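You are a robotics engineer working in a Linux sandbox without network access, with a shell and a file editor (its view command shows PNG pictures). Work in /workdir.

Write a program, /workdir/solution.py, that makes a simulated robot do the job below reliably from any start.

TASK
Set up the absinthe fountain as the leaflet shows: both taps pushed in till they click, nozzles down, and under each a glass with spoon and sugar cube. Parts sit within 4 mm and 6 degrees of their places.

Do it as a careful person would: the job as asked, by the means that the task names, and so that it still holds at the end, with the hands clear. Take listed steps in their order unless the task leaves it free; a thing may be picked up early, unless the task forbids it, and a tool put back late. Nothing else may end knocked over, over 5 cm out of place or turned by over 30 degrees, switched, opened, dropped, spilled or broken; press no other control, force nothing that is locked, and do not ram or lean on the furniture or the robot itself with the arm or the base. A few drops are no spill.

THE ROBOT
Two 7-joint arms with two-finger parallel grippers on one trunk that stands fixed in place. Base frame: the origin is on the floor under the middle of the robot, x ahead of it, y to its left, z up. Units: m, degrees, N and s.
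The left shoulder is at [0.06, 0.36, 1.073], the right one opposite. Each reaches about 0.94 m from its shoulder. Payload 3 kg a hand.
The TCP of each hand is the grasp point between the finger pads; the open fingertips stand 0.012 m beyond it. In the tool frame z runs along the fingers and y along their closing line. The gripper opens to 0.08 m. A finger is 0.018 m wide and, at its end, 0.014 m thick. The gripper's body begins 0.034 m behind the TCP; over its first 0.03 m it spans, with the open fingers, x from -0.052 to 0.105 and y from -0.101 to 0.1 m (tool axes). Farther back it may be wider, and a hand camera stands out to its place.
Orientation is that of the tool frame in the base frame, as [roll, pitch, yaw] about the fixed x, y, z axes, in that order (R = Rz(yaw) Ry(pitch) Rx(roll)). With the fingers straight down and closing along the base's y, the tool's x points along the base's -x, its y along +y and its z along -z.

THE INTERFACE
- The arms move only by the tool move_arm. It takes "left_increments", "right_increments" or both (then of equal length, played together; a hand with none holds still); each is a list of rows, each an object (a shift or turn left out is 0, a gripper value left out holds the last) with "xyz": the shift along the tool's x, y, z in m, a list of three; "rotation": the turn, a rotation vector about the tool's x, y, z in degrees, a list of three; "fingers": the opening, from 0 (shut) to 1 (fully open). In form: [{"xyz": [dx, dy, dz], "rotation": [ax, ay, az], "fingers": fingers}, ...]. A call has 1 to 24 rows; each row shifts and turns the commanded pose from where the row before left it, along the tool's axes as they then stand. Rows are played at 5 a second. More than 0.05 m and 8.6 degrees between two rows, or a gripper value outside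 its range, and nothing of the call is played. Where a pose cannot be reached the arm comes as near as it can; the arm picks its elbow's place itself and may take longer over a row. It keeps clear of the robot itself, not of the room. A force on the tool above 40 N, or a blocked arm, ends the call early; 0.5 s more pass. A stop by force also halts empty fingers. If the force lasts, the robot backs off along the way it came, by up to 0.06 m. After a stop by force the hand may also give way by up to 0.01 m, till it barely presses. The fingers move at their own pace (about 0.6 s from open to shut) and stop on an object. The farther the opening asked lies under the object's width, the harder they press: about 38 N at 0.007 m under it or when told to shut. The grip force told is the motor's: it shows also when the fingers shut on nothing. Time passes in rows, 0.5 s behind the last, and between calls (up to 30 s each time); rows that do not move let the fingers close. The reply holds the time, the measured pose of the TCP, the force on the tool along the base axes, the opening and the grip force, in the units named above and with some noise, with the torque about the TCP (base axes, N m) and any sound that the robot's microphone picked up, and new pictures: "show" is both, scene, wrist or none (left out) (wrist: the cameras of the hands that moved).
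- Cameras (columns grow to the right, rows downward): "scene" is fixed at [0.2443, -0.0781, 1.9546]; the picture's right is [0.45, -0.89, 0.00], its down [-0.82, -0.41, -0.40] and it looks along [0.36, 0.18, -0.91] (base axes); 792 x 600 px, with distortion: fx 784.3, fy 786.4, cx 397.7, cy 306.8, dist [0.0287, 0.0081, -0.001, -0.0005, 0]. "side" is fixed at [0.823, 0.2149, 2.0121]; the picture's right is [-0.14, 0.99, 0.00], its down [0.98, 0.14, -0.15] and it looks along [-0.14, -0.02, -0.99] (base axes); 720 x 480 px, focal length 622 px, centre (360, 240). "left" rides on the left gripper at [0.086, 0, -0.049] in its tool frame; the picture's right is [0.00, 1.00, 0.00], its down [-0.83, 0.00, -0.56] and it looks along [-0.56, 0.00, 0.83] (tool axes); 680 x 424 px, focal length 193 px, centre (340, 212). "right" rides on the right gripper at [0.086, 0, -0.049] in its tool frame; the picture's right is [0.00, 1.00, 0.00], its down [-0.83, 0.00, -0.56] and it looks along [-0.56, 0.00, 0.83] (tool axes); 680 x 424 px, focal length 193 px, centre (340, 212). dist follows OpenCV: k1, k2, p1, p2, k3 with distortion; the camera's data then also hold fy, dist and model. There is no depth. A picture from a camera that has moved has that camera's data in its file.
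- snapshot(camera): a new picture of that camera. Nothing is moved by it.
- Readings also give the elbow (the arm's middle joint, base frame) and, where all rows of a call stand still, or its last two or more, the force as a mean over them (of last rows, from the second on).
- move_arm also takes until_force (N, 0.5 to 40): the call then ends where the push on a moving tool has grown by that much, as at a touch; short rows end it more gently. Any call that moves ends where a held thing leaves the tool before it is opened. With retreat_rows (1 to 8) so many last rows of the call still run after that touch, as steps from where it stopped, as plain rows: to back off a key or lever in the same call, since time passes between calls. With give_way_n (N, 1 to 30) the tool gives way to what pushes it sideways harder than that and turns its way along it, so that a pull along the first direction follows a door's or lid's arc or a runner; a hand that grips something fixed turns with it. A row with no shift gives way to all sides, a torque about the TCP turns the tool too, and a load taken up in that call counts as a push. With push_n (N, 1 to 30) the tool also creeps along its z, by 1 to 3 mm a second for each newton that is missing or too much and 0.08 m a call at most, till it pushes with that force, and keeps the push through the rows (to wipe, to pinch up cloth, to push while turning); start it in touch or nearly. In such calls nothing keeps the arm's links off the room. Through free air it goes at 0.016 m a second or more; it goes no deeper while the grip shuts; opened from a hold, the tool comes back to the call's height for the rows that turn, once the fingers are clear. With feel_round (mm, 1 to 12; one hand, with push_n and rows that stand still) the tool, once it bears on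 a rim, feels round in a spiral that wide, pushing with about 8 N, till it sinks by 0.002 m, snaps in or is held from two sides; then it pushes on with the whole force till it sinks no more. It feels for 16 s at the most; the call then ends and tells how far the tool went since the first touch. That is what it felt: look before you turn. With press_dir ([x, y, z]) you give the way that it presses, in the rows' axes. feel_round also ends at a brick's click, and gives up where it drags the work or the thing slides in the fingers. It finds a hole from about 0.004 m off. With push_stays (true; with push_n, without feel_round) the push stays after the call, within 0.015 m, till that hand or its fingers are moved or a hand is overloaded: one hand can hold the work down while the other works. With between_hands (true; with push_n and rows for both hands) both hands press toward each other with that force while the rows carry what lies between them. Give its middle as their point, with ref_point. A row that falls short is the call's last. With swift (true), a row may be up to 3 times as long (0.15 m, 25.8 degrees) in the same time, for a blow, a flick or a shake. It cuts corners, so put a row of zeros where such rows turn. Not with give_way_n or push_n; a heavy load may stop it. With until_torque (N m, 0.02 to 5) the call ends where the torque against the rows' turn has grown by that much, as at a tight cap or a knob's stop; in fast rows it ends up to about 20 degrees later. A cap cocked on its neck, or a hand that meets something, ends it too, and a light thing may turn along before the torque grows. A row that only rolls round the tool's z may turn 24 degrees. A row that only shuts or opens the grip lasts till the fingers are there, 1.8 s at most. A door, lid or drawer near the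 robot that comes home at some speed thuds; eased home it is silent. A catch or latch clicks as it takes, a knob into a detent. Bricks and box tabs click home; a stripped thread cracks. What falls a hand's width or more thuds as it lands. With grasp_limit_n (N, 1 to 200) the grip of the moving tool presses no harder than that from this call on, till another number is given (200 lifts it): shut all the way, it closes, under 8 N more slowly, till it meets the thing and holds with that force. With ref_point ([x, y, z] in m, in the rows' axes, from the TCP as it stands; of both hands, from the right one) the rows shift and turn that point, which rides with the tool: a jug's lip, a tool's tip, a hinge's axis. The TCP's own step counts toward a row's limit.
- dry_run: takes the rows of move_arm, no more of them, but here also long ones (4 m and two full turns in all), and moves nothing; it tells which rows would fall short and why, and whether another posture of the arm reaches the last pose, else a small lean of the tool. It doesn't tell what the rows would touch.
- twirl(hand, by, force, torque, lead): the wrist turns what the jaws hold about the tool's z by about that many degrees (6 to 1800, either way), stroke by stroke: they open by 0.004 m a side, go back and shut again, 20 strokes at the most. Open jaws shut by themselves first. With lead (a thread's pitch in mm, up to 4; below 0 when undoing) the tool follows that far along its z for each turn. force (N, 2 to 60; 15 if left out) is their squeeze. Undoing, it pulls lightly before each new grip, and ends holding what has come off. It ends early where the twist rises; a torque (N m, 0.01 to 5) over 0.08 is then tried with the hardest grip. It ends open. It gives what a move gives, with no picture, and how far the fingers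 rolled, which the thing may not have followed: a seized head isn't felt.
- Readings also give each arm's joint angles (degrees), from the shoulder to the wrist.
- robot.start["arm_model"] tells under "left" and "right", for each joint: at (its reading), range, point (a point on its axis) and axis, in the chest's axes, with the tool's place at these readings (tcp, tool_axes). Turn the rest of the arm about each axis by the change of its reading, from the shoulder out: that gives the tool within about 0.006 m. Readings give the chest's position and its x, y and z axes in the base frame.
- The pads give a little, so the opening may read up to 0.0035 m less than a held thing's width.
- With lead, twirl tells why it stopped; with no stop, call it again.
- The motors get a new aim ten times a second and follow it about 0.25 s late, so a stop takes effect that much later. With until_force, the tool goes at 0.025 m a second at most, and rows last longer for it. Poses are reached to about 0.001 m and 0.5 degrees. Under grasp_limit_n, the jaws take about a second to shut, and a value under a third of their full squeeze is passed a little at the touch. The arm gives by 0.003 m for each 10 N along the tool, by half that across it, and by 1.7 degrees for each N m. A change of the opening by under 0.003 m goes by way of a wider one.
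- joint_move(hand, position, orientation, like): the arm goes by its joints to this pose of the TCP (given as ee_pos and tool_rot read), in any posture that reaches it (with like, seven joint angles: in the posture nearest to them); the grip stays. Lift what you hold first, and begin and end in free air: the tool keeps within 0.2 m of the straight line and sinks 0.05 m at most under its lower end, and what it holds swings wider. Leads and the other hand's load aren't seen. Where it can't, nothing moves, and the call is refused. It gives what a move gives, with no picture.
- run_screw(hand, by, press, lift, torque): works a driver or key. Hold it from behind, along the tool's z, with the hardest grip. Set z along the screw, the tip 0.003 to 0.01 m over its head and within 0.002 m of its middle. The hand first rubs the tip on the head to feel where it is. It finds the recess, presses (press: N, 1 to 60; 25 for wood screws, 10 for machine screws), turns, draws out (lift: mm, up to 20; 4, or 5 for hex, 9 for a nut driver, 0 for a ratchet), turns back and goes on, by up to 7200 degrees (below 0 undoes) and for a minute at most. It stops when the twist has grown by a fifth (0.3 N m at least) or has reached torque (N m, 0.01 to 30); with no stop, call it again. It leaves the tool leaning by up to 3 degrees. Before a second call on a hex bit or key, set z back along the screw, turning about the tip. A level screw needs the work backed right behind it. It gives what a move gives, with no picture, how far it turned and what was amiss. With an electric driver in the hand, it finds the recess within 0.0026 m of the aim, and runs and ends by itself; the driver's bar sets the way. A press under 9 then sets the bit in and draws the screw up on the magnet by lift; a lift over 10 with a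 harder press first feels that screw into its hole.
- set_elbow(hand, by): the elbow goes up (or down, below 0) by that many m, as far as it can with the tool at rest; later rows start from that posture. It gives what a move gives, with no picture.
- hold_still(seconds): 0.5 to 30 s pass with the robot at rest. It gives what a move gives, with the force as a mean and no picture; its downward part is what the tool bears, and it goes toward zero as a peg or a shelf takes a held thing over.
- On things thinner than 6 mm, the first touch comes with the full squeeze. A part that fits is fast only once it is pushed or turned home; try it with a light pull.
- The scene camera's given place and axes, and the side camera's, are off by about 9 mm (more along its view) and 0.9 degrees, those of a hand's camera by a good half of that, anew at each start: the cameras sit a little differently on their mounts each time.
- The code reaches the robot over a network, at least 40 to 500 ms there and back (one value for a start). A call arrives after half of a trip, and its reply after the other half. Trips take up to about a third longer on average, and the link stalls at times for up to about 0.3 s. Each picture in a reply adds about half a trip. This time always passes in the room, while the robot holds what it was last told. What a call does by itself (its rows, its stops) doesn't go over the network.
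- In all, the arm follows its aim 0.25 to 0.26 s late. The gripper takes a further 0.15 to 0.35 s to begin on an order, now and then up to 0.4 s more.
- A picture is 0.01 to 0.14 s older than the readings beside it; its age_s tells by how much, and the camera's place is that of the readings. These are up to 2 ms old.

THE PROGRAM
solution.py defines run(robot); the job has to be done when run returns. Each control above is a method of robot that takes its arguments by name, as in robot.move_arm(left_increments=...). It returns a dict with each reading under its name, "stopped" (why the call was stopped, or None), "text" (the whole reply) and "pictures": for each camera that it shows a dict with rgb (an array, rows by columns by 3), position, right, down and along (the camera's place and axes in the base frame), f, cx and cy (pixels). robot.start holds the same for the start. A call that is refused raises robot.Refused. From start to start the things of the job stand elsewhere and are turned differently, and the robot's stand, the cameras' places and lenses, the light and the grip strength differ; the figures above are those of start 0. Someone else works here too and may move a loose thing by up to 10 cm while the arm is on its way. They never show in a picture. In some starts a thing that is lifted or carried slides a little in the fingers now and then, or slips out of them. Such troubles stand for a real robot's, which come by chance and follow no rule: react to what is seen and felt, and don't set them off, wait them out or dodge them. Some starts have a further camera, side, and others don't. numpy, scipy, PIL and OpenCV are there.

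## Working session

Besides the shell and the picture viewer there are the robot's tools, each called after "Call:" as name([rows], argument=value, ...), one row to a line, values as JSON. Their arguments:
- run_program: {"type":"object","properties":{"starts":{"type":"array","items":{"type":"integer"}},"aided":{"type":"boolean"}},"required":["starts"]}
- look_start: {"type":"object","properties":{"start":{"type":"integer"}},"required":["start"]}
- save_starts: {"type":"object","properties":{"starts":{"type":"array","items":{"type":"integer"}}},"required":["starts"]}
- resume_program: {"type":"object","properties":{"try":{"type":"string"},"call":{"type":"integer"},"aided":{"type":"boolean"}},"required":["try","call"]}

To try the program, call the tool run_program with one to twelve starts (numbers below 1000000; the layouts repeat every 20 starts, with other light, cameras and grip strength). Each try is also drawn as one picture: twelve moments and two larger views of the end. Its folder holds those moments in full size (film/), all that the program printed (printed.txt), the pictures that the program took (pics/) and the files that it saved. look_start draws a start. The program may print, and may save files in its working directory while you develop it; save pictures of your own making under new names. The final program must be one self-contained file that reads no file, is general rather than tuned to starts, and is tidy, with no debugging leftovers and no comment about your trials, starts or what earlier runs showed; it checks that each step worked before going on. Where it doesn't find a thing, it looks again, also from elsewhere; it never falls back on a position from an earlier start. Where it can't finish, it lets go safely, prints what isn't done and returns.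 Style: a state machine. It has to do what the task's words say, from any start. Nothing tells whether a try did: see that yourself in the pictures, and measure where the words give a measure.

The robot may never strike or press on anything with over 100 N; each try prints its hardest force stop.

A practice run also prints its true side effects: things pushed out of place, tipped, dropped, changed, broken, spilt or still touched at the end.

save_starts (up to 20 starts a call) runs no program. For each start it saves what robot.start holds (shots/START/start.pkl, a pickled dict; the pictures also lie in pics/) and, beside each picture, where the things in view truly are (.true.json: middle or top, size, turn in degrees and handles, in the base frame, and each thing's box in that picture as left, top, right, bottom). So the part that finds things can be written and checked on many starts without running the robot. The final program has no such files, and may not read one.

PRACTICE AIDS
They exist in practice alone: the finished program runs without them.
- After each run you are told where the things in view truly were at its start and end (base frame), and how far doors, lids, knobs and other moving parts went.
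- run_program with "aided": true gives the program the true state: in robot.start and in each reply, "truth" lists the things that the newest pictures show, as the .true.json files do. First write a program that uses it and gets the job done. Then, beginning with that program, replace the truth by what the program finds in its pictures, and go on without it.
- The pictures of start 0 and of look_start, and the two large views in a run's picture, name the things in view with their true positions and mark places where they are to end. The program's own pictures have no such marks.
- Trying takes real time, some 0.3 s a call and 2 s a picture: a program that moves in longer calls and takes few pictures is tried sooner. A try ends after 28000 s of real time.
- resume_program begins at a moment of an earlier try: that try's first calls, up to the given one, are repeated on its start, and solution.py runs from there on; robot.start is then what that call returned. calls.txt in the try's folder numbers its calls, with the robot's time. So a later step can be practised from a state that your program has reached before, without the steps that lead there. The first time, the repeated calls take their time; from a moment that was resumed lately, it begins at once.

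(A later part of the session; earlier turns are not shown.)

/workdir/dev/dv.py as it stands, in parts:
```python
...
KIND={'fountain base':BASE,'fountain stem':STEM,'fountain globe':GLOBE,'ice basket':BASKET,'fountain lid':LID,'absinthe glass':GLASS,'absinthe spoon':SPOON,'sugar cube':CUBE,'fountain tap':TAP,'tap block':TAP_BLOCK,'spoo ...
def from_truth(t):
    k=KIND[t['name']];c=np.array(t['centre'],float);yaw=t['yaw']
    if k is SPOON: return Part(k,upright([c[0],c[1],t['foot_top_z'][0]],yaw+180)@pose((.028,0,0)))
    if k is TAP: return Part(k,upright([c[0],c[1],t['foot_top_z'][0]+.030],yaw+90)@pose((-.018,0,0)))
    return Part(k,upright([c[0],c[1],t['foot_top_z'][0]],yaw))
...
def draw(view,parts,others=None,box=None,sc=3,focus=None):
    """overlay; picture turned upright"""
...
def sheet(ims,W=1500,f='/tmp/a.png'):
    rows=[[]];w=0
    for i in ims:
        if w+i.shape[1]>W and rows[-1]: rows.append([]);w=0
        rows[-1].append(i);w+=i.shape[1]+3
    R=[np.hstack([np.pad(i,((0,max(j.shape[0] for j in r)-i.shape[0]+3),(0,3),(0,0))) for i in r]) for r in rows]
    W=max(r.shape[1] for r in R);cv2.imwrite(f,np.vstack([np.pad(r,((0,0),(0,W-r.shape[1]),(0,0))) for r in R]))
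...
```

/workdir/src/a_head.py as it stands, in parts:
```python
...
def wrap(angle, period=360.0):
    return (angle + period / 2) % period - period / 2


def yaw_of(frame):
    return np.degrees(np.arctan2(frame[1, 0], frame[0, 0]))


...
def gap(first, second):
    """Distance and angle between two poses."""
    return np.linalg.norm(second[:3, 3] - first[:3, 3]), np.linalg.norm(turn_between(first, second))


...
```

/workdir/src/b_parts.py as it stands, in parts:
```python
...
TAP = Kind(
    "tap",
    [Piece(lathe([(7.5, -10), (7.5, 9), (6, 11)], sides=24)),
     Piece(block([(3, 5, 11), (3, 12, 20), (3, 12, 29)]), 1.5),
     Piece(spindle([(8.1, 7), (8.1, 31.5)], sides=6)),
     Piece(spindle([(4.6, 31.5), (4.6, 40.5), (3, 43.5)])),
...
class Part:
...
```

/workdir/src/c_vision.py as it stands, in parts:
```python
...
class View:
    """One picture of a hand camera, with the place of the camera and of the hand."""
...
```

```bash
cd /workdir/runs; cat > /tmp/tr.sh <<'E'
#!/bin/bash
# tr.sh run from-regex to-regex
awk -v a="$2" -v b="$3" '$0~a{f=1} f&&b!=""&&$0~b{exit} f' /workdir/runs/$1/trace.txt | sed -e 's/^     / /; s/(left hand): //; s/(right hand): //; s/asked;[^[]*/ask /; s/  */ /g; s/\[ /[/g; s/ tilt0//; s/ yaw-\?0\.0//' | cut -c1-150
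E
chmod +x /tmp/tr.sh; /tmp/tr.sh 022_start7 '^1 ' ''
```

```text
1 base@0.79,0.25>0.78,0.27:L0(89>84)1.2 call 32 t55 cpu1
 measure base 2 m0.03 d [0. 0. 0.] 0.0 err[49.5 65.8 -0. ] yaw0.3
 search 39
2 stem@0.83,0.64>0.75,0.19:L24(36>-1)2.8 call 47 t109 cpu2
 measure stem 2 m0.45 d [0.4 1.3 0. ] 13.9 err[0.1 -0. -0. ] yaw-0.8
 held stem w21.8 err[0.1 -0.2 -0. ] yaw-0.7
 held stem w21.8 err[-0.4 0.6 0.7] yaw-0.5 tilt1
 held stem w21.8 err[-1.1 0.1 0.2] yaw-0.5 tilt1
 measure base 2 m0.36 d [0.3 -0.4 0. ] 0.1 err[0.9 -0.5 -0. ] yaw0.5
 stop 77 row 3 ask [] [0. 0.8 -1.9]
 lower -0.0
 measure stem 2 m0.52 d [-1.3 0.1 0. ] -0.7 err[-0.4 -0.4 -0. ] yaw-1.2
3 globe@0.77,0.49>0.74,0.19:L0(-175>164)2.5 call 83 t170 cpu2
 measure globe 2 m0.29 d [0.2 0.7 0. ] 2.2 err[0.2 0.6 -0. ] yaw0.8
 held globe w57.8 err[0. 0.7 -0. ] yaw0.7
 held globe w57.8 err[0.1 1.2 0.3] yaw1.0
 held globe w57.8 err[-0.1 0.8 0.1] yaw1.0
 measure stem 2 m0.33 d [0.4 -0. 0. ] 1.8 err[-0. -0.4 -0. ] yaw0.7
 stop 115 row 24 ask [] [1.1 -0.7 -2.3]
 lower 0.4
 measure globe 2 m0.30 d [-0.1 0.3 0. ] -0.8 err[-0.1 0.9 -0. ] yaw-0.1
4 basket@0.62,0.43>0.74,0.19:L0(60>60)2.2 call 121 t231 cpu2
 measure basket 2 m0.50 d [-0. -0.5 0. ] 0.0 err[0.2 -0.6 -0. ]
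 held basket w57.2 err[-0.2 -0.9 -0. ]
 held basket w57.2 err[-0.3 -0.5 -0.3]
 held basket w57.2 err[0.3 -0.1 -0. ]
 measure globe 2 m0.33 d [0.3 -0.2 0. ] -0.4 err[0.3 0.7 -0. ] yaw-0.5
 stop 157 row 5 ask [] [0.8 -0.1 -0.9]
 lower -0.2
 measure basket 2 m0.50 d [0.7 -0.3 0. ] 0.0 err[-0. -0.6 -0. ]
5 lid@0.64,0.61>0.75,0.19:L0(60>59)1.8 call 163 t299 cpu1
 measure lid 2 m0.47 d [0.2 -0.6 0. ] 0.0 err[0.1 0.4 -0. ]
 held lid w16.9 err[0.6 0.1 -0. ]
 held lid w16.9 err[2.6 4.1 0.4]
 held lid w16.9 err[2. 4.3 0.5]
 measure basket 2 m0.42 d [-0.4 -0.2 0. ] 0.0 err[-0.4 -0.8 -0. ]
 stop 189 row 12 ask [] [-0.8 0.1 -0.8]
 lower 7.1
 stop 192 row 12 ask [] [0.1 0.6 0.5]
 lower 7.3
 stop 198 row 12 ask [] [-0.4 -0.4 -1.3]
 lower 7.2
 stop 204 row 12 ask [] [-0.6 -0.3 0.3]
 lower 7.3
 stop 210 row 12 ask [] [0.3 0.4 1. ]
 lower 7.3
 stop 213 row 17 ask [] [0.7 0.9 0.9]
 lower -0.6
 measure lid 2 m0.57 d [-0.9 -1.8 0. ] 0.0 err[0.7 -0.6 1. ]
6 right glass@0.83,-0.01>0.75,0.09:R36(45>60)1.8 call 219 t383 cpu6
 measure glass 2 m0.23 d [0.7 0. 0. ] 0.0 err[-0.3 0.1 -0. ]
 held glass w59.2 err[0.3 -0.5 -0. ]
 held glass w59.2 err[-0.1 0.1 0.1] tilt1
 held glass w59.2 err[0.5 -0.1 0.2] tilt1
 measure base 2 m0.29 d [0.1 1.2 0. ] -0.2 err[1. 0.7 -0. ] yaw0.3
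 stop 251 row 13 ask [] [0.5 -0.8 0.6]
 lower 0.0
 measure glass 2 m0.29 d [-1.8 -0.4 0. ] 0.0 err[-1. -0.6 -0. ]
7 left glass@0.80,-0.11>0.75,0.28:L48(-45>-46)4.1 call 257 t443 cpu2
 measure glass 2 m0.34 d [-1.2 1.6 0. ] 0.0 err[-2.5 0.6 -0. ]
 held glass w58.8 err[-1.5 1.6 -0. ]
 held glass w58.8 err[-1.5 1. -0. ]
 held glass w58.8 err[-1.2 1.9 0.7]
 measure base 2 m0.37 d [0.3 -1.9 0. ] 0.3 err[1.3 -1.1 -0. ] yaw0.6
 stop 292 row 13 ask [] [-0.7 0.1 -0.4]
 lower 0.1
 measure glass 2 m0.36 d [-4.6 0.7 0. ] 0.0 err[-5.6 1.6 -0. ]
8 left glass@0.74,0.28>0.75,0.28:L36(-90>-90)1.4 call 298 t509 cpu2
 measure glass 2 m0.25 d [5.2 -1.2 0. ] 0.0 err[-0.4 0.4 -0. ]
 held glass w59.3 err[0.3 0.4 -0. ]
 held glass w59.3 err[1. -0.2 -0.1]
 held glass w59.3 err[0.1 0.3 0.7] tilt1
 measure base 2 m0.34 d [-1.4 -0.2 0. ] -0.3 err[-0.1 -1.3 -0. ] yaw0.3
 stop 328 row 12 ask [] [0. 0. 0.4]
 lower 0.3
 measure glass 2 m0.32 d [-0.6 0.9 0. ] 0.0 err[0.5 0.5 -0. ]
9 left spoon@0.62,0.10>0.75,0.28:L10(-13>-1)3.5 call 334 t558 cpu7
 measure spoon 2 m0.63 d [0.5 -0.1 0. ] -0.0 err[1. -0.3 -0. ] yaw-0.3
 held spoon w9.3 err[1. -0.6 -0. ] yaw-0.3
 held spoon w9.0 err[5.8 -0.5 3.1] yaw0.3 tilt2
 held spoon w9.0 err[5. -0.5 3.8] yaw0.3 tilt2
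 measure glass 2 m0.26 d [-0.1 0.4 0. ] 0.0 err[0.4 1. -0. ]
 stop 362 row 18 ask [] [0.7 -0.8 -0.4]
 lower -1.1
 measure spoon 2 m0.53 d [-4.4 -0.4 0. ] -0.1 err[0.4 -0.6 -0. ] yaw0.2
10 right spoon@0.60,0.03>0.74,0.09:L10(-13>-1)3.0 call 368 t617 cpu8
 measure spoon 2 m0.62 d [0.4 0. 0. ] 0.1 err[1.1 -0.7 -0. ] yaw-0.1
 held spoon w9.3 err[1.1 -0.8 -0. ] yaw-0.2
 held spoon w9.0 err[4.8 -0.2 6.1] yaw0.2 tilt3
 held spoon w9.0 err[4.9 0. 6.1] yaw0.2 tilt3
 measure glass 2 m0.25 d [-1.9 0.8 0. ] 0.0 err[-2.9 0.2 -0. ]
 stop 396 row 17 ask [] [0.1 -0.2 0.5]
 lower -0.3
 measure spoon 2 m0.51 d [-5. -0.5 0. ] -0.2 err[0.4 -0. -0. ] yaw0.1
11 left spoon@0.74,0.28>0.75,0.28:L10(-1>-1)2.4 call 402 t670 cpu8
 measure spoon 2 m0.53 d [-0.6 -0.1 0. ] 0.0 err[-0.2 -0.6 -0. ] yaw0.2
 held spoon w8.4 err[-0.2 0.3 -0. ] yaw0.2
 held spoon w8.4 err[0.1 0.3 0.9] yaw0.2
 held spoon w8.4 err[0.1 -0. 0.6] yaw0.2
 measure glass 2 m0.28 d [0.9 -0.5 0. ] 0.0 err[1.3 0.5 -0. ]
 stop 428 row 15 ask [] [-0.3 -0.8 -0.8]
 lower -0.2
 measure spoon 2 m0.49 d [1. 0.7 0. ] 0.4 err[0.1 -0.2 -0. ] yaw-0.3
12 right spoon@0.74,0.09>0.74,0.09:R10(-1>-1)2.3 call 434 t721 cpu2
 measure spoon 2 m0.46 d [0.8 0.1 0. ] 0.1 err[1.1 0. -0. ] yaw0.2
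 held spoon w8.4 err[1.1 -0.4 -0.1] yaw-0.6
 held spoon w8.4 err[0.4 0.4 -0.1]
 held spoon w8.4 err[0.7 -0.3 0.1]
 measure glass 2 m0.23 d [1.4 0.3 0. ] 0.0 err[-1.5 0.4 -0. ]
 stop 467 row 17 ask [] [-0.1 0.8 0.7]
 lower 0.0
 measure spoon 2 m0.43 d [-1. -0.5 0. ] -0.4 err[0.1 0. -0. ] yaw-0.1
13 right cube@0.70,0.01>0.74,0.09:R24(102>89)3.4 call 473 t776 cpu8
 measure cube 2 m0.28 d [-0. -0.3 0. ] 2.8 err[0. -0.6 -0. ] yaw1.9
 held cube w15.3 err[-0.4 -0.7 -0. ] yaw-1.1 tilt1
 held cube w15.3 err[0.5 -1.3 -0.1] yaw-0.8 tilt1
 held cube w15.3 err[-0. -0.5 -0.1] yaw-0.9 tilt1
 measure spoon 2 m0.36 d [-0.6 0.5 0. ] 0.1 err[-0.5 0.5 -0. ]
 stop 505 row 15 ask [] [-0.1 -1. 1.1]
 lower -0.7
 measure cube 2 m0.33 d [0.3 -0.8 0. ] -1.8 err[0.9 -1.4 -0. ] yaw-2.7
14 left cube@0.55,-0.07>0.75,0.28:L48(93>89)4.5 call 511 t840 cpu4
 measure cube 2 m0.49 d [0.2 -0.1 0. ] 0.0 err[0.6 -0.3 -0. ] yaw-0.6
 held cube w15.7 err[0.4 -0.3 -0. ] yaw-0.4 tilt1
 held cube w15.7 err[-0.4 0.7 0.4] yaw-0.2
 held cube w15.7 err[0. 0.1 -0.4] yaw-0.2
 measure spoon 2 m0.65 d [0.3 0.1 0. ] -0.2 err[0.5 -0.1 -0. ] yaw-0.5
 stop 541 row 15 ask [] [-0.3 0.4 0.5]
 lower -0.3
 measure cube 2 m0.20 d [4.1 -0.9 0. ] -0.1 err[2.9 -0.6 -0. ] yaw-0.7
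15 left cube@0.75,0.28>0.75,0.28:L36(-91>-91)2.4 call 547 t900 cpu1
 measure cube 2 m0.46 d [-3.5 1. 0. ] 3.2 err[-0.6 0.4 -0. ] yaw2.5
 held cube w15.3 err[-0.4 0.4 -0. ] yaw0.4
 held cube w15.3 err[0. 0.5 0.1] yaw0.6
 held cube w15.3 err[-0.1 0.3 0.2] yaw0.6
 measure spoon 2 m0.35 d [-0.3 0.2 0. ] -0.7 err[0.1 0.1 -0. ] yaw-1.2
 stop 574 row 15 ask [] [0. 0.2 0.6]
 lower -0.4
 measure cube 2 m0.53 d [-0.2 0.7 0. ] -0.5 err[-0.6 1.1 -0. ] yaw-0.4
16 left tap@0.58,0.31>0.75,0.28:L24(9>-91)2.9 call 580 t950 cpu5
 measure tap 2 m0.39 d [-0. -0.1 0. ] -1.4 err[-0. -0.3 -0. ] yaw-3.1 tilt90
 held tap w15.8 err[0.2 0.5 -0. ] tilt90
 held tap w15.3 err[0.3 -1.3 1.8] yaw0.3 tilt90
 held tap w15.3 err[0.2 -1.1 2.1] yaw0.3 tilt90
 held tap w15.3 err[0.1 -0.6 1.6] yaw0.3 tilt90
 measure globe 3 m0.22 d [-0.3 -1.4 0. ] 0.8 err[-0. -0.7 -0. ] yaw0.3
 push_home 612
 force [0.9 -0.6 -0.3] [-13.2 -0.1 -0.1]
 stop 618 row 18 ask [] [0.1 1.9 -0.5]
 stop 619 row 8 ask ['heard: snap'] [0.1 1.3 -0.3]
 measure tap 2 m0.24 d [-1.7 1. 0. ] -4.7 err[-2.5 -0.7 0.6] yaw-3.4 tilt90
17 left tap@0.74,0.28>0.74,0.28:L24(-94>-90)1.4 call 629 t1021 cpu8
 measure tap 2 m0.28 d [-0.1 0.3 0. ] -0.9 err[-2.6 -0.5 0.6] yaw-4.3 tilt90
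 held tap w15.2 err[0.9 -1.4 0.6] yaw-1.4 tilt91
 651 ['heard: pop'] [-0.1 -0.3 0. ]
 held tap w15.2 err[0.7 -1.1 3.3] yaw0.2 tilt86
 held tap w15.2 err[0.8 -1.3 3.5] yaw0.2 tilt86
 held tap w15.2 err[0.8 -1. 3.3] yaw0.2 tilt86
 measure globe 3 m0.17 d [0. 0. 0.] 0.0 err[-0. -1.7 -0. ] yaw1.3
 SETBACK aim the globe is not where it was
 recover 659
 stop 661 row 19 ask [] [0.3 -0.1 -0.2]
 lower 12.3
 662 ['heard: thud'] [-0.7 -0.7 0.3]
 search 663
 measure tap 3 m0.08 d [0. 0. 0.] 0.0 err[140.4 73. 163.6] yaw-106.3 tilt90
 measure tap 3 m0.38 d [0. 0.2 0. ] 1.4 err[0.3 0.6 -0. ] tilt90
18 left tap@0.74,0.28>0.75,0.28:L30(-95>-89)1.6 call 677 t1101 cpu6
 measure tap 2 m0.13 d [0. 0. 0.] 0.0 err[140.4 73. 163.6] yaw-106.3 tilt90
 search 687
 measure base 3 m0.36 d [-0.7 -0.3 0. ] -0.3 err[0.7 -0.6 -0. ] yaw0.4
 measure tap block 3 m0.51 d [0.1 0.1 0. ] 0.2 err[0.2 0.7 -0. ] yaw-0.3
 finish 729
cpu 248.275050934 calls 731 wall 2130.3702664375305 t 1216.7
```

```bash
cd /workdir/runs; /tmp/tr.sh 022_start4 'tap@' ''; echo; /tmp/tr.sh 022_start6 'tap@' ''; echo; /tmp/tr.sh 022_start9 'tap@' '';echo; grep -B7 -A12 SETBACK 022_start4/trace.txt | sed -e 's/  */ /g' | cut -c1-130
```

```text
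14 left tap@0.58,0.21>0.75,0.26:L24(1>-92)2.9 call 485 t830 cpu4
 measure tap 2 m0.35 d [1.2 0.1 0. ] 0.3 err[2.2 -0.9 -0.4] yaw0.2 tilt90
 held tap w16.2 err[2.2 -0.5 -0.4] yaw1.0 tilt90
 held tap w16.2 err[-0.6 -2. -0.9] yaw1.3 tilt90
 held tap w16.2 err[0. -2.4 -0.4] yaw0.3 tilt90
 held tap w16.2 err[-0.2 -2.1 -0.2] yaw0.3 tilt90
 measure globe 3 m0.31 d [0.3 -0.9 0. ] 1.2 err[-0. -0.7 -0.4] yaw1.6
 push_home 512
 force [-0.1 0.1 -0.3] [-14.2 -0.1 -0.7]
 stop 518 row 12 ask [] [-0.2 0.2 -0.7]
 force [0.8 -0.2 -0.8] [-6.6 0.2 -0.6]
 force [-0.4 -0.2 -0.7] [-13.8 1. -1.1]
 stop 526 row 14 ask [] [-0.3 -0.2 0.2]
 force [-0.1 0.1 -0.1] [-4.5 1.6 -0.4]
 force [0.5 0. -0.1] [-13.6 0.9 0.6]
 stop 535 row 12 ask ['heard: snap'] [0. 1.7 1. ]
 measure tap 2 m0.37 d [1. 0. 0.] 3.9 err[-0.7 -1.7 -0.8] yaw4.5 tilt90
15 right tap@0.58,0.11>0.75,0.07:R24(0>90)3.1 call 545 t919 cpu1
 measure tap 2 m0.41 d [1.3 0.1 0. ] 1.3 err[1.4 -0.5 -0.4] yaw0.4 tilt90
 held tap w15.9 err[1.4 0.3 -0.4] yaw0.7 tilt90
 held tap w16.4 err[0.8 2. -0.9] yaw0.7 tilt90
 held tap w16.4 err[0.7 1.4 -0.1] yaw0.7 tilt90
 held tap w16.4 err[0.3 1.8 -0.5] yaw0.7 tilt90
 measure globe 3 m0.28 d [0.4 1.8 0. ] 0.1 err[-0.6 1.1 -0.4] yaw0.7
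 push_home 573
 force [0.2 -0.7 -0.2] [-13.5 -0.3 -0.2]
 stop 579 row 12 ask [] [-0.3 -1.2 1. ]
 force [0.4 -0.3 -0.1] [-7.6 -0.2 -0.2]
 force [-0.2 0.3 -0.2] [-13.7 1.2 -0.6]
 stop 587 row 19 ask [] [0.1 -0.4 -0.3]
 stop 588 row 12 ask ['heard: snap'] [0. -1.8 1.9]
 measure tap 2 m0.42 d [-1.5 -0.2 0. ] 2.5 err[-0.3 2. -0.8] yaw3.3 tilt90
 inspect 598
 finish 598
cpu 205.434341111 calls 601 wall 1772.1671874523163 t 1001.8

15 left tap@0.56,0.13>0.78,0.20:L24(8>-87)3.0 call 555 t930 cpu8
 measure tap 2 m0.41 d [0.4 0.3 0. ] 2.7 err[0.3 0. 0.3] yaw2.6 tilt90
 held tap w15.8 err[1.1 -0.1 0.3] yaw-0.2 tilt90
 held tap w15.8 err[-0.3 -1.1 -0.2] yaw0.6 tilt90
 held tap w15.8 err[-0.2 -0.9 0.2] yaw0.6 tilt90
 held tap w15.8 err[-0.2 -1.3 -0.1] yaw0.6 tilt90
 measure globe 3 m0.31 d [0.3 0.2 0. ] 0.5 err[0.3 0.3 0.3] yaw1.4
 push_home 582
 force [0.1 0.5 -0.9] [-13.3 0.5 0.9]
 stop 588 row 15 ask [] [0.3 -0.9 0.7]
 stop 589 row 16 ask ['heard: snap'] [-0.2 2.9 1.4]
 measure tap 2 m0.41 d [0.4 -0.8 0. ] 3.6 err[-0.2 -0.7 -0.1] yaw4.0 tilt90
16 right tap@0.57,0.04>0.80,0.00:R36(8>93)3.9 call 599 t1000 cpu3
 measure tap 2 m0.36 d [0.2 0.2 0. ] -4.7 err[1.1 0.1 0.3] yaw-4.5 tilt90
 held tap w16.0 err[1.3 -0.1 0.3] yaw0.3 tilt90
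 held tap w16.0 err[-0. 1.1 0.4] yaw-0.4 tilt90
 held tap w16.0 err[-0.1 0.9 0.2] yaw-0.4 tilt90
 held tap w16.0 err[-0.5 1.4 0.5] yaw-0.4 tilt90
 measure globe 3 m0.25 d [-0.2 -0.5 0. ] -1.2 err[0.1 -0.2 0.3] yaw-0.8
 push_home 627
 force [-0.2 0.3 -0.6] [-13.7 -0. 0.2]
 stop 633 row 19 ask [] [0.2 -1.2 -0.6]
 stop 634 row 12 ask ['heard: snap'] [-0.3 -0.6 3. ]
 measure tap 2 m0.40 d [-0.6 0.3 0. ] -3.8 err[0.6 1.2 -0.1] yaw-3.5 tilt90
 inspect 644
 finish 644
cpu 227.438759526 calls 647 wall 1945.509971857071 t 1072.8

13 right tap@0.58,0.07>0.74,0.07:R24(6>83)2.9 call 461 t895 cpu5
 measure tap 2 m0.45 d [1.6 0.6 0. ] 1.8 err[2.2 0.8 0.4] yaw0.2 tilt90
 held tap w15.7 err[2.2 0.6 0.4] yaw0.3 tilt90
 held tap w15.7 err[0.8 1.9 -0. ] yaw0.4 tilt90
 held tap w15.7 err[0.8 2.5 0.6] yaw0.4 tilt90
 held tap w15.7 err[-0.1 1.9 -0.2] yaw0.4 tilt90
 measure globe 3 m0.15 d [0. 0. 0.] 0.0 err[0.1 1.4 0.4] yaw-0.2
 SETBACK aim the globe is not where it was
 recover 496
 stop 503 row 3 ask [] [0.1 0.3 -0.1]
 lower 0.3
 search 505
 finish 545
cpu 219.725796051 calls 547 wall 1862.3733863830566 t 1071.0

 [-0. , 1. , 0. , 0.2],
 [ 0.9, 0. , 0.5, 0.9],
 [ 0. , 0. , 0. , 1. ]]))
1 ~cube@0.85,0.09>0.58,-0.10:L36(-151>179)3.6 call 32 t57 cpu9
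 measure cube 2 m0.52 d [-0.1 0.4 0. ] 0.4 err[ 0.1 0.1 -0.4] yaw0.0 tilt0
 held cube w15.7 err[ 0.1 0.1 -0.4] yaw0.3 tilt0
 stop 50 row 22 (left hand): the held thing left the tool; the comman [] [ 0.7 -1.1 -1.2]
 SETBACK carry the left hand did not get through (stopped in row 22 (left hand): the held thing left the tool; the commanded pose 
 recover 50
 search 52
 measure dish 3 m0.31 d [1.4 0.7 0. ] -0.1 err[ 1.4 0.4 -0.4] yaw0.2 tilt0
 measure cube 3 m0.50 d [-0.2 -0.1 0. ] -0.7 err[ 0.7 0.1 -0.4] yaw-2.2 tilt0
2 stem@0.57,0.39>0.75,0.16:L0(-41>-1)2.0 call 62 t136 cpu3
 measure stem 2 m0.47 d [-0. 0.1 0. ] -0.9 err[-0.1 -0.6 -0.4] yaw-0.9 tilt0
 held stem w21.9 err[ 0.1 -0.4 -0.4] yaw-0.8 tilt0
 held stem w21.9 err[ 0.7 -0.5 0.1] yaw0.1 tilt0
 held stem w21.9 err[0.4 0.4 0.2] yaw0.1 tilt0
 measure base 2 m0.35 d [-0.3 -0. 0. ] 0.1 err[ 0.5 -0.4 -0.4] yaw-0.2 tilt0
 stop 93 row 24 (left hand): asked; t [] [-0.1 0.7 -2.5]
 lower 0.1
--
 stop 202 row 18 (left hand): asked; t [] [ 0.3 0.8 -0.7]
 lower -1.0
 measure lid 2 m0.54 d [-0. -1.1 0. ] 0.0 err[0.1 0.1 0.6] yaw0.0 tilt0
6 right glass@0.73,-0.27>0.75,0.07:R36(75>74)1.9 call 208 t372 cpu2
 measure glass 2 m0.22 d [-0.2 -0.1 0. ] 0.0 err[ 0.1 0.7 -0.4] yaw0.0 tilt0
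 held glass w58.1 err[ 0. 0.7 -0.4] yaw0.0 tilt0
 stop 227 row 5 (right hand): the held thing left the tool; the comman [] [0.6 0.3 0.2]
 SETBACK carry the right hand did not get through (stopped in row 5 (right hand): the held thing left the tool; the commanded pose
 recover 227
 search 229
 measure dish 3 m0.21 d [-3.6 -2.9 0. ] -0.6 err[-2.2 -2.4 -0.4] yaw-0.3 tilt0
7 right glass@0.88,-0.16>0.75,0.07:R36(60>59)1.9 call 238 t420 cpu3
 measure glass 2 m0.27 d [2. 1.1 0. ] 0.0 err[ 0.8 1.1 -0.4] yaw0.0 tilt0
 held glass w59.1 err[ 0.5 1.2 -0.4] yaw0.0 tilt0
 held glass w59.0 err[0.2 1.7 1.9] yaw0.0 tilt1
 held glass w59.0 err[0.4 1.5 2. ] yaw0.0 tilt1
 measure base 2 m0.33 d [0.3 1.4 0. ] -0.1 err[ 0.7 1. -0.4] yaw-0.4 tilt0
 stop 264 row 11 (right hand): asked; [] [ 0.6 0.8 -0.6]
 lower 2.6
 measure glass 2 m0.27 d [ 0.8 -2.7 0. ] 0.0 err[-0.8 -0.7 -0.4] yaw0.0 tilt0
```

```bash
cd /workdir/runs; /tmp/tr.sh 022_start0 'globe@' 'basket@' | head -16; echo; /tmp/tr.sh 022_start0 'cube@' ''; for s in 0 3 4 6 7 9; do grep -E '^[0-9]+ ' 022_start$s/trace.txt | awk '{printf "%s ", $(NF-1)}'; echo; done
```

```text
2 globe@0.75,0.48>0.76,0.23:L0(-80>-50)2.6 call 66 t146 cpu1
 measure globe 2 m0.34 d [-0.4 1. 0. ] 0.2 err[-0.8 0.5 0.1] yaw0.9
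 SETBACK grip the globe is not in the fingers
 recover 82
3 globe@0.75,0.48>0.76,0.23:L0(-65>-35)2.6 call 84 t175 cpu2
 measure globe 2 m0.03 d [0. 0. 0.] 0.0 err[32.2 -74.5 0.1] yaw0.9
 search 90
4 globe@0.72,0.56>0.76,0.23:L0(39>70)2.7 call 98 t198 cpu3
 measure globe 2 m0.35 d [-0. 0.1 0. ] -0.0 err[0.2 -0.1 0.1] yaw-0.2
 held globe w58.1 err[0.5 -0.3 0.1] yaw-0.2
 held globe w58.1 err[0.5 -0.5 0.9] yaw-0.8 tilt1
 held globe w58.1 err[0.6 0.3 0.2] yaw-0.8 tilt1
 measure stem 2 m0.28 d [1. -0.4 0. ] 1.0 err[0.1 -0.9 0.1] yaw1.4
 stop 127 row 23 ask [] [-0.2 0.1 -2.2]
 lower -0.3
 measure globe 2 m0.32 d [-0.1 0.5 0. ] 0.4 err[-0. 0.6 0.1] yaw-0.2

11 right cube@0.79,-0.12>0.75,0.13:R48(-99>-95)3.7 call 364 t654 cpu7
 measure cube 2 m0.50 d [0.4 0.6 0. ] 0.1 err[-0. 0.4 0.1] yaw-1.2
 held cube w15.8 err[0.1 0.4 0.1] yaw-1.0
 held cube w15.8 err[0.3 0.4 -0.1] yaw-0.9 tilt1
 held cube w15.8 err[-0.3 0.5 -0.4] yaw-0.9 tilt1
 measure spoon 2 m0.62 d [-0.2 0.7 0. ] 0.0 err[0. 0.9 0.1] yaw0.1
 stop 394 row 16 ask [] [-0.1 0. 0.3]
 lower -0.6
 measure cube 2 m0.18 d [2.9 -0.3 0. ] 1.5 err[3.3 0.2 0.1] yaw1.6
12 left cube@0.57,-0.21>0.77,0.33:L48(75>85)5.4 call 400 t722 cpu1
 measure cube 2 m0.53 d [0.8 0.2 0. ] 0.6 err[0.2 0.3 0.1] yaw1.4
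 stop 411 row 10 ask [] [0.6 0. 1. ]
 SETBACK grip the fingers met something on the way to the cube
 recover 411
 finish 413
cpu 168.878024994 calls 415 wall 1357.3400182724 t 750.4
t60 t146 t175 t198 t256 t325 t384 t442 t520 t592 t654 t722 
t65 t146 t207 t266 t340 t412 t486 t556 t633 t689 t758 t822 t886 t938 t1017 t1156 t1233 
t57 t136 t196 t252 t318 t372 t420 t468 t526 t587 t657 t711 t770 t830 t919 
t53 t144 t206 t268 t331 t390 t450 t506 t570 t633 t694 t752 t817 t874 t930 t1000 
t55 t109 t170 t231 t299 t383 t443 t509 t558 t617 t670 t721 t776 t840 t900 t950 t1021 t1101 
t62 t153 t214 t282 t343 t412 t483 t554 t617 t686 t760 t838 t895 
```

```bash
cd /workdir; free -m; nproc; cat /sys/fs/cgroup/memory.max 2>/dev/null; sed -n '44,53p;224,229p' runs/022_start4/calls.txt; sed -n '83,121p' runs/022_start7/calls.txt | awk '{printf "%s:%s ", $2,$4}'; cat > dev/lg.py <<'E'
exec(open('/workdir/dev/dv.py').read())
K={k.name:k for k in KIND.values()}
def load(run): return pickle.load(open(f'/workdir/runs/{run}/log.pkl','rb'))
def view_of(e):
    rgb=cv2.imdecode(np.frombuffer(e['png'],np.uint8),1)
    return View(e['hand'],dict(rgb=rgb,f=e['f'],cx=e['centre'][0]+.5,cy=e['centre'][1]+.5),e['tool'],e['opening'],e['correction'],e['load'] and Part(K[e['load'][0]],e['load'][1]))
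def parts_of(e): return [Part(K[n],f,p) for n,f,p in e['parts']]
def true_parts(e): return [from_truth(t) for t in e['truth'] if t['name'] in KIND and 'size' in t]
def nearest_true(e,kind,frame):
    T=[p for p in true_parts(e) if p.kind is kind]
    return min(T,key=lambda p:gap(p.frame,frame)[0]) if T else None
E
cat > /tmp/t1.py <<'E'
exec(open('/workdir/dev/lg.py').read())
L=load('022_start4')
for e in L:
    if 45<=e['call']<=62 or 222<=e['call']<=238:
        print(e['call'],e['state'],e['tool'][:3,3],[(t['name'][-5:],t['centre'],t['tilt']) for t in e['truth'] if t['name'] in(('sugar cube',) if e['call']<100 else ('absinthe glass',))])
L=load('022_start0')
last=None
for e in L:
    d=[(t['centre'],t['yaw']) for t in e['truth'] if t['name']=='sugar dish']
    if d and d!=last: print(e['call'],e['state'],e['move'],d);last=d
E
python3 /tmp/t1.py
```

```text
               total        used        free      shared  buff/cache   available
Mem:            3987         257        3830          13          47        3730
Swap:              0           0           0
2
44 105.7 s move_arm
45 106.6 s move_arm
46 107.4 s move_arm
47 108.9 s move_arm
48 109.8 s move_arm
49 111.6 s move_arm
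50 116.9 s move_arm
51 118.2 s move_arm
52 119.8 s move_arm
53 123.4 s joint_move
224 397.8 s move_arm
225 399.5 s move_arm
226 400.3 s move_arm
227 402.6 s move_arm
228 404.0 s move_arm
229 405.6 s move_arm
169.9:move_arm 173.2:move_arm 175.1:joint_move 176.9:joint_move 178.8:joint_move 180.6:joint_move 182.5:joint_move 183.3:move_arm 185.1:move_arm 185.9:move_arm 187.4:move_arm 188.6:move_arm 189.5:move_arm 190.3:move_arm 192.9:move_arm 193.8:move_arm 194.6:move_arm 195.5:move_arm 196.3:move_arm 198.1:move_arm 198.9:move_arm 200.7:move_arm 206.1:move_arm 206.9:move_arm 207.8:move_arm 209.4:move_arm 210.3:move_arm 211.8:move_arm 212.8:move_arm 214.4:move_arm 215.4:move_arm 216.2:move_arm 221.8:move_arm 223.0:move_arm 225.6:move_arm 226.4:move_arm 228.4:move_arm 229.2:move_arm 230.8:move_arm 48 grip [0.85 0.09 0.76] [(' cube', [0.593, -0.032, 0.748], 0), (' cube', [0.849, 0.087, 0.748], 0)]
57 search [ 0.57 -0.11  0.93] [(' cube', [0.593, -0.032, 0.748], 0), (' cube', [0.621, -0.074, 0.748], 0)]
59 search [ 0.49 -0.15  0.94] [(' cube', [0.593, -0.032, 0.748], 0), (' cube', [0.621, -0.074, 0.748], 0)]
62 search [ 0.62 -0.13  0.91] [(' cube', [0.593, -0.032, 0.748], 0), (' cube', [0.621, -0.074, 0.748], 0)]
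226 grip [ 0.73 -0.27  0.84] [('glass', [0.727, -0.273, 0.789], 0), ('glass', [0.881, -0.157, 0.789], 0)]
233 search [ 0.71 -0.27  0.93] [('glass', [0.728, -0.272, 0.789], 0), ('glass', [0.881, -0.157, 0.789], 0)]
235 search [ 0.62 -0.27  0.94] [('glass', [0.728, -0.272, 0.789], 0), ('glass', [0.881, -0.157, 0.789], 0)]
238 search [ 0.75 -0.23  0.91] [('glass', [0.728, -0.272, 0.789], 0), ('glass', [0.881, -0.157, 0.789], 0)]
4 survey 0 [([0.642, -0.165, 0.744], 9.0)]
```

```bash
cd /workdir; cat >> dev/lg.py <<'E'
def groups(run,states):
    L=load(run);out=[]
    for key,g in itertools.groupby(L,key=lambda e:(e['move'],e['state'])):
        if key[1] in states: out.append(list(g))
    return out
def error(kind,frame,true):
    a=wrap(yaw_of(frame)-yaw_of(true.frame),kind.period) if kind.period else 0
    return np.r_[(frame[:3,3]-true.position)*1e3,a]
RUNS=[f'022_start{s}' for s in (0,3,4,6,7,9)]
E
cat > /tmp/t2.py <<'E'
exec(open('/workdir/dev/lg.py').read())
ims=[]
for run,moves in (('022_start7',(7,14,16)),('022_start3',(11,12)),('022_start0',(11,))):
  for g in groups(run,('check',)):
    if g[0]['move'] in moves:
        k=K[g[0]['part'][0]];t=nearest_true(g[0],k,g[0]['part'][1]);others=[p for p in parts_of(g[0]) if gap(p.frame,g[0]['part'][1])[0]>1e-6]
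        for e in g: ims.append(draw(view_of(e),[t],others+[t],sc=-330))
sheet(ims,1400)
E
python3 /tmp/t2.py
```

```text
(no output)
```

View /tmp/a.png

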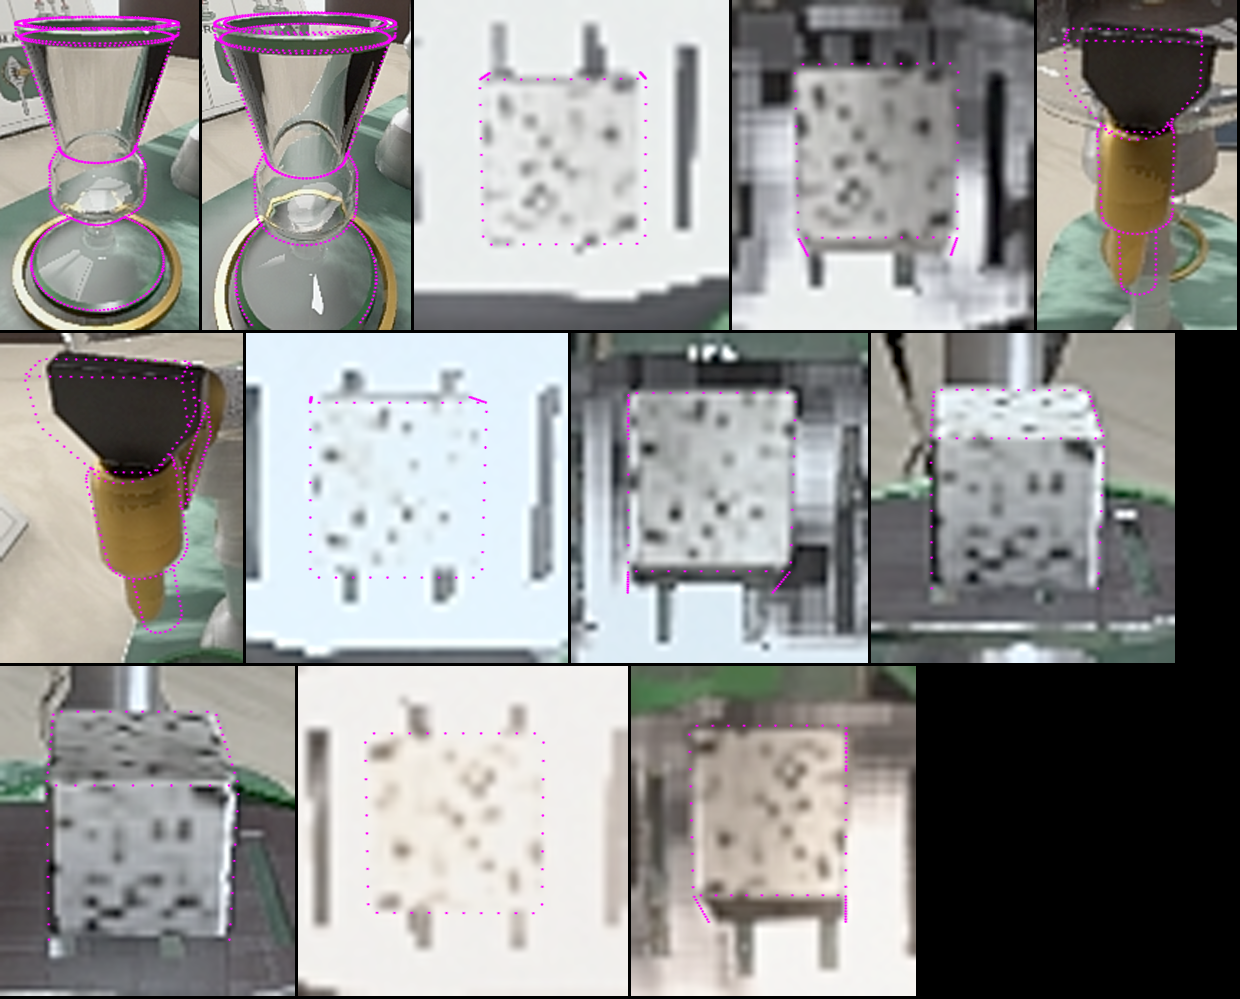

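```bash
cd /workdir; cat > /tmp/t2.py <<'E'
exec(open('/workdir/dev/lg.py').read())
ims=[]
for run,moves in (('022_start7',(16,)),('022_start4',(14,15)),('022_start6',(15,))):
  for g in groups(run,('look','grip','aim','check')):
    if g[0]['move'] in moves:
        e=g[0];v=view_of(e)
        t=nearest_true(e,TAP,e['load'][1] if e['load'] else e['part'][1])
        ims.append(draw(v,[t],[t],sc=-300))
        print(run,e['state'],[x for x in e['truth'] if x['name']=='fountain tap' and np.linalg.norm(np.array(x['centre'])-t.position)<.03][0] if e['state']=='check' else '')
sheet(ims,1400)
E
python3 /tmp/t2.py | grep check
```

```text
022_start7 check {'name': 'fountain tap', 'centre': [0.745, 0.265, 0.939], 'size': [0.024, 0.059, 0.051], 'yaw': 179.0, 'tilt': 90, 'foot_top_z': [0.909, 0.97]}
022_start4 check {'name': 'fountain tap', 'centre': [0.752, 0.245, 0.939], 'size': [0.024, 0.059, 0.051], 'yaw': 179.0, 'tilt': 90, 'foot_top_z': [0.91, 0.969]}
022_start4 check {'name': 'fountain tap', 'centre': [0.749, 0.085, 0.939], 'size': [0.024, 0.059, 0.051], 'yaw': -1.0, 'tilt': 90, 'foot_top_z': [0.91, 0.969]}
022_start6 check {'name': 'fountain tap', 'centre': [0.785, 0.18, 0.939], 'size': [0.024, 0.059, 0.051], 'yaw': -177.0, 'tilt': 90, 'foot_top_z': [0.91, 0.969]}
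```

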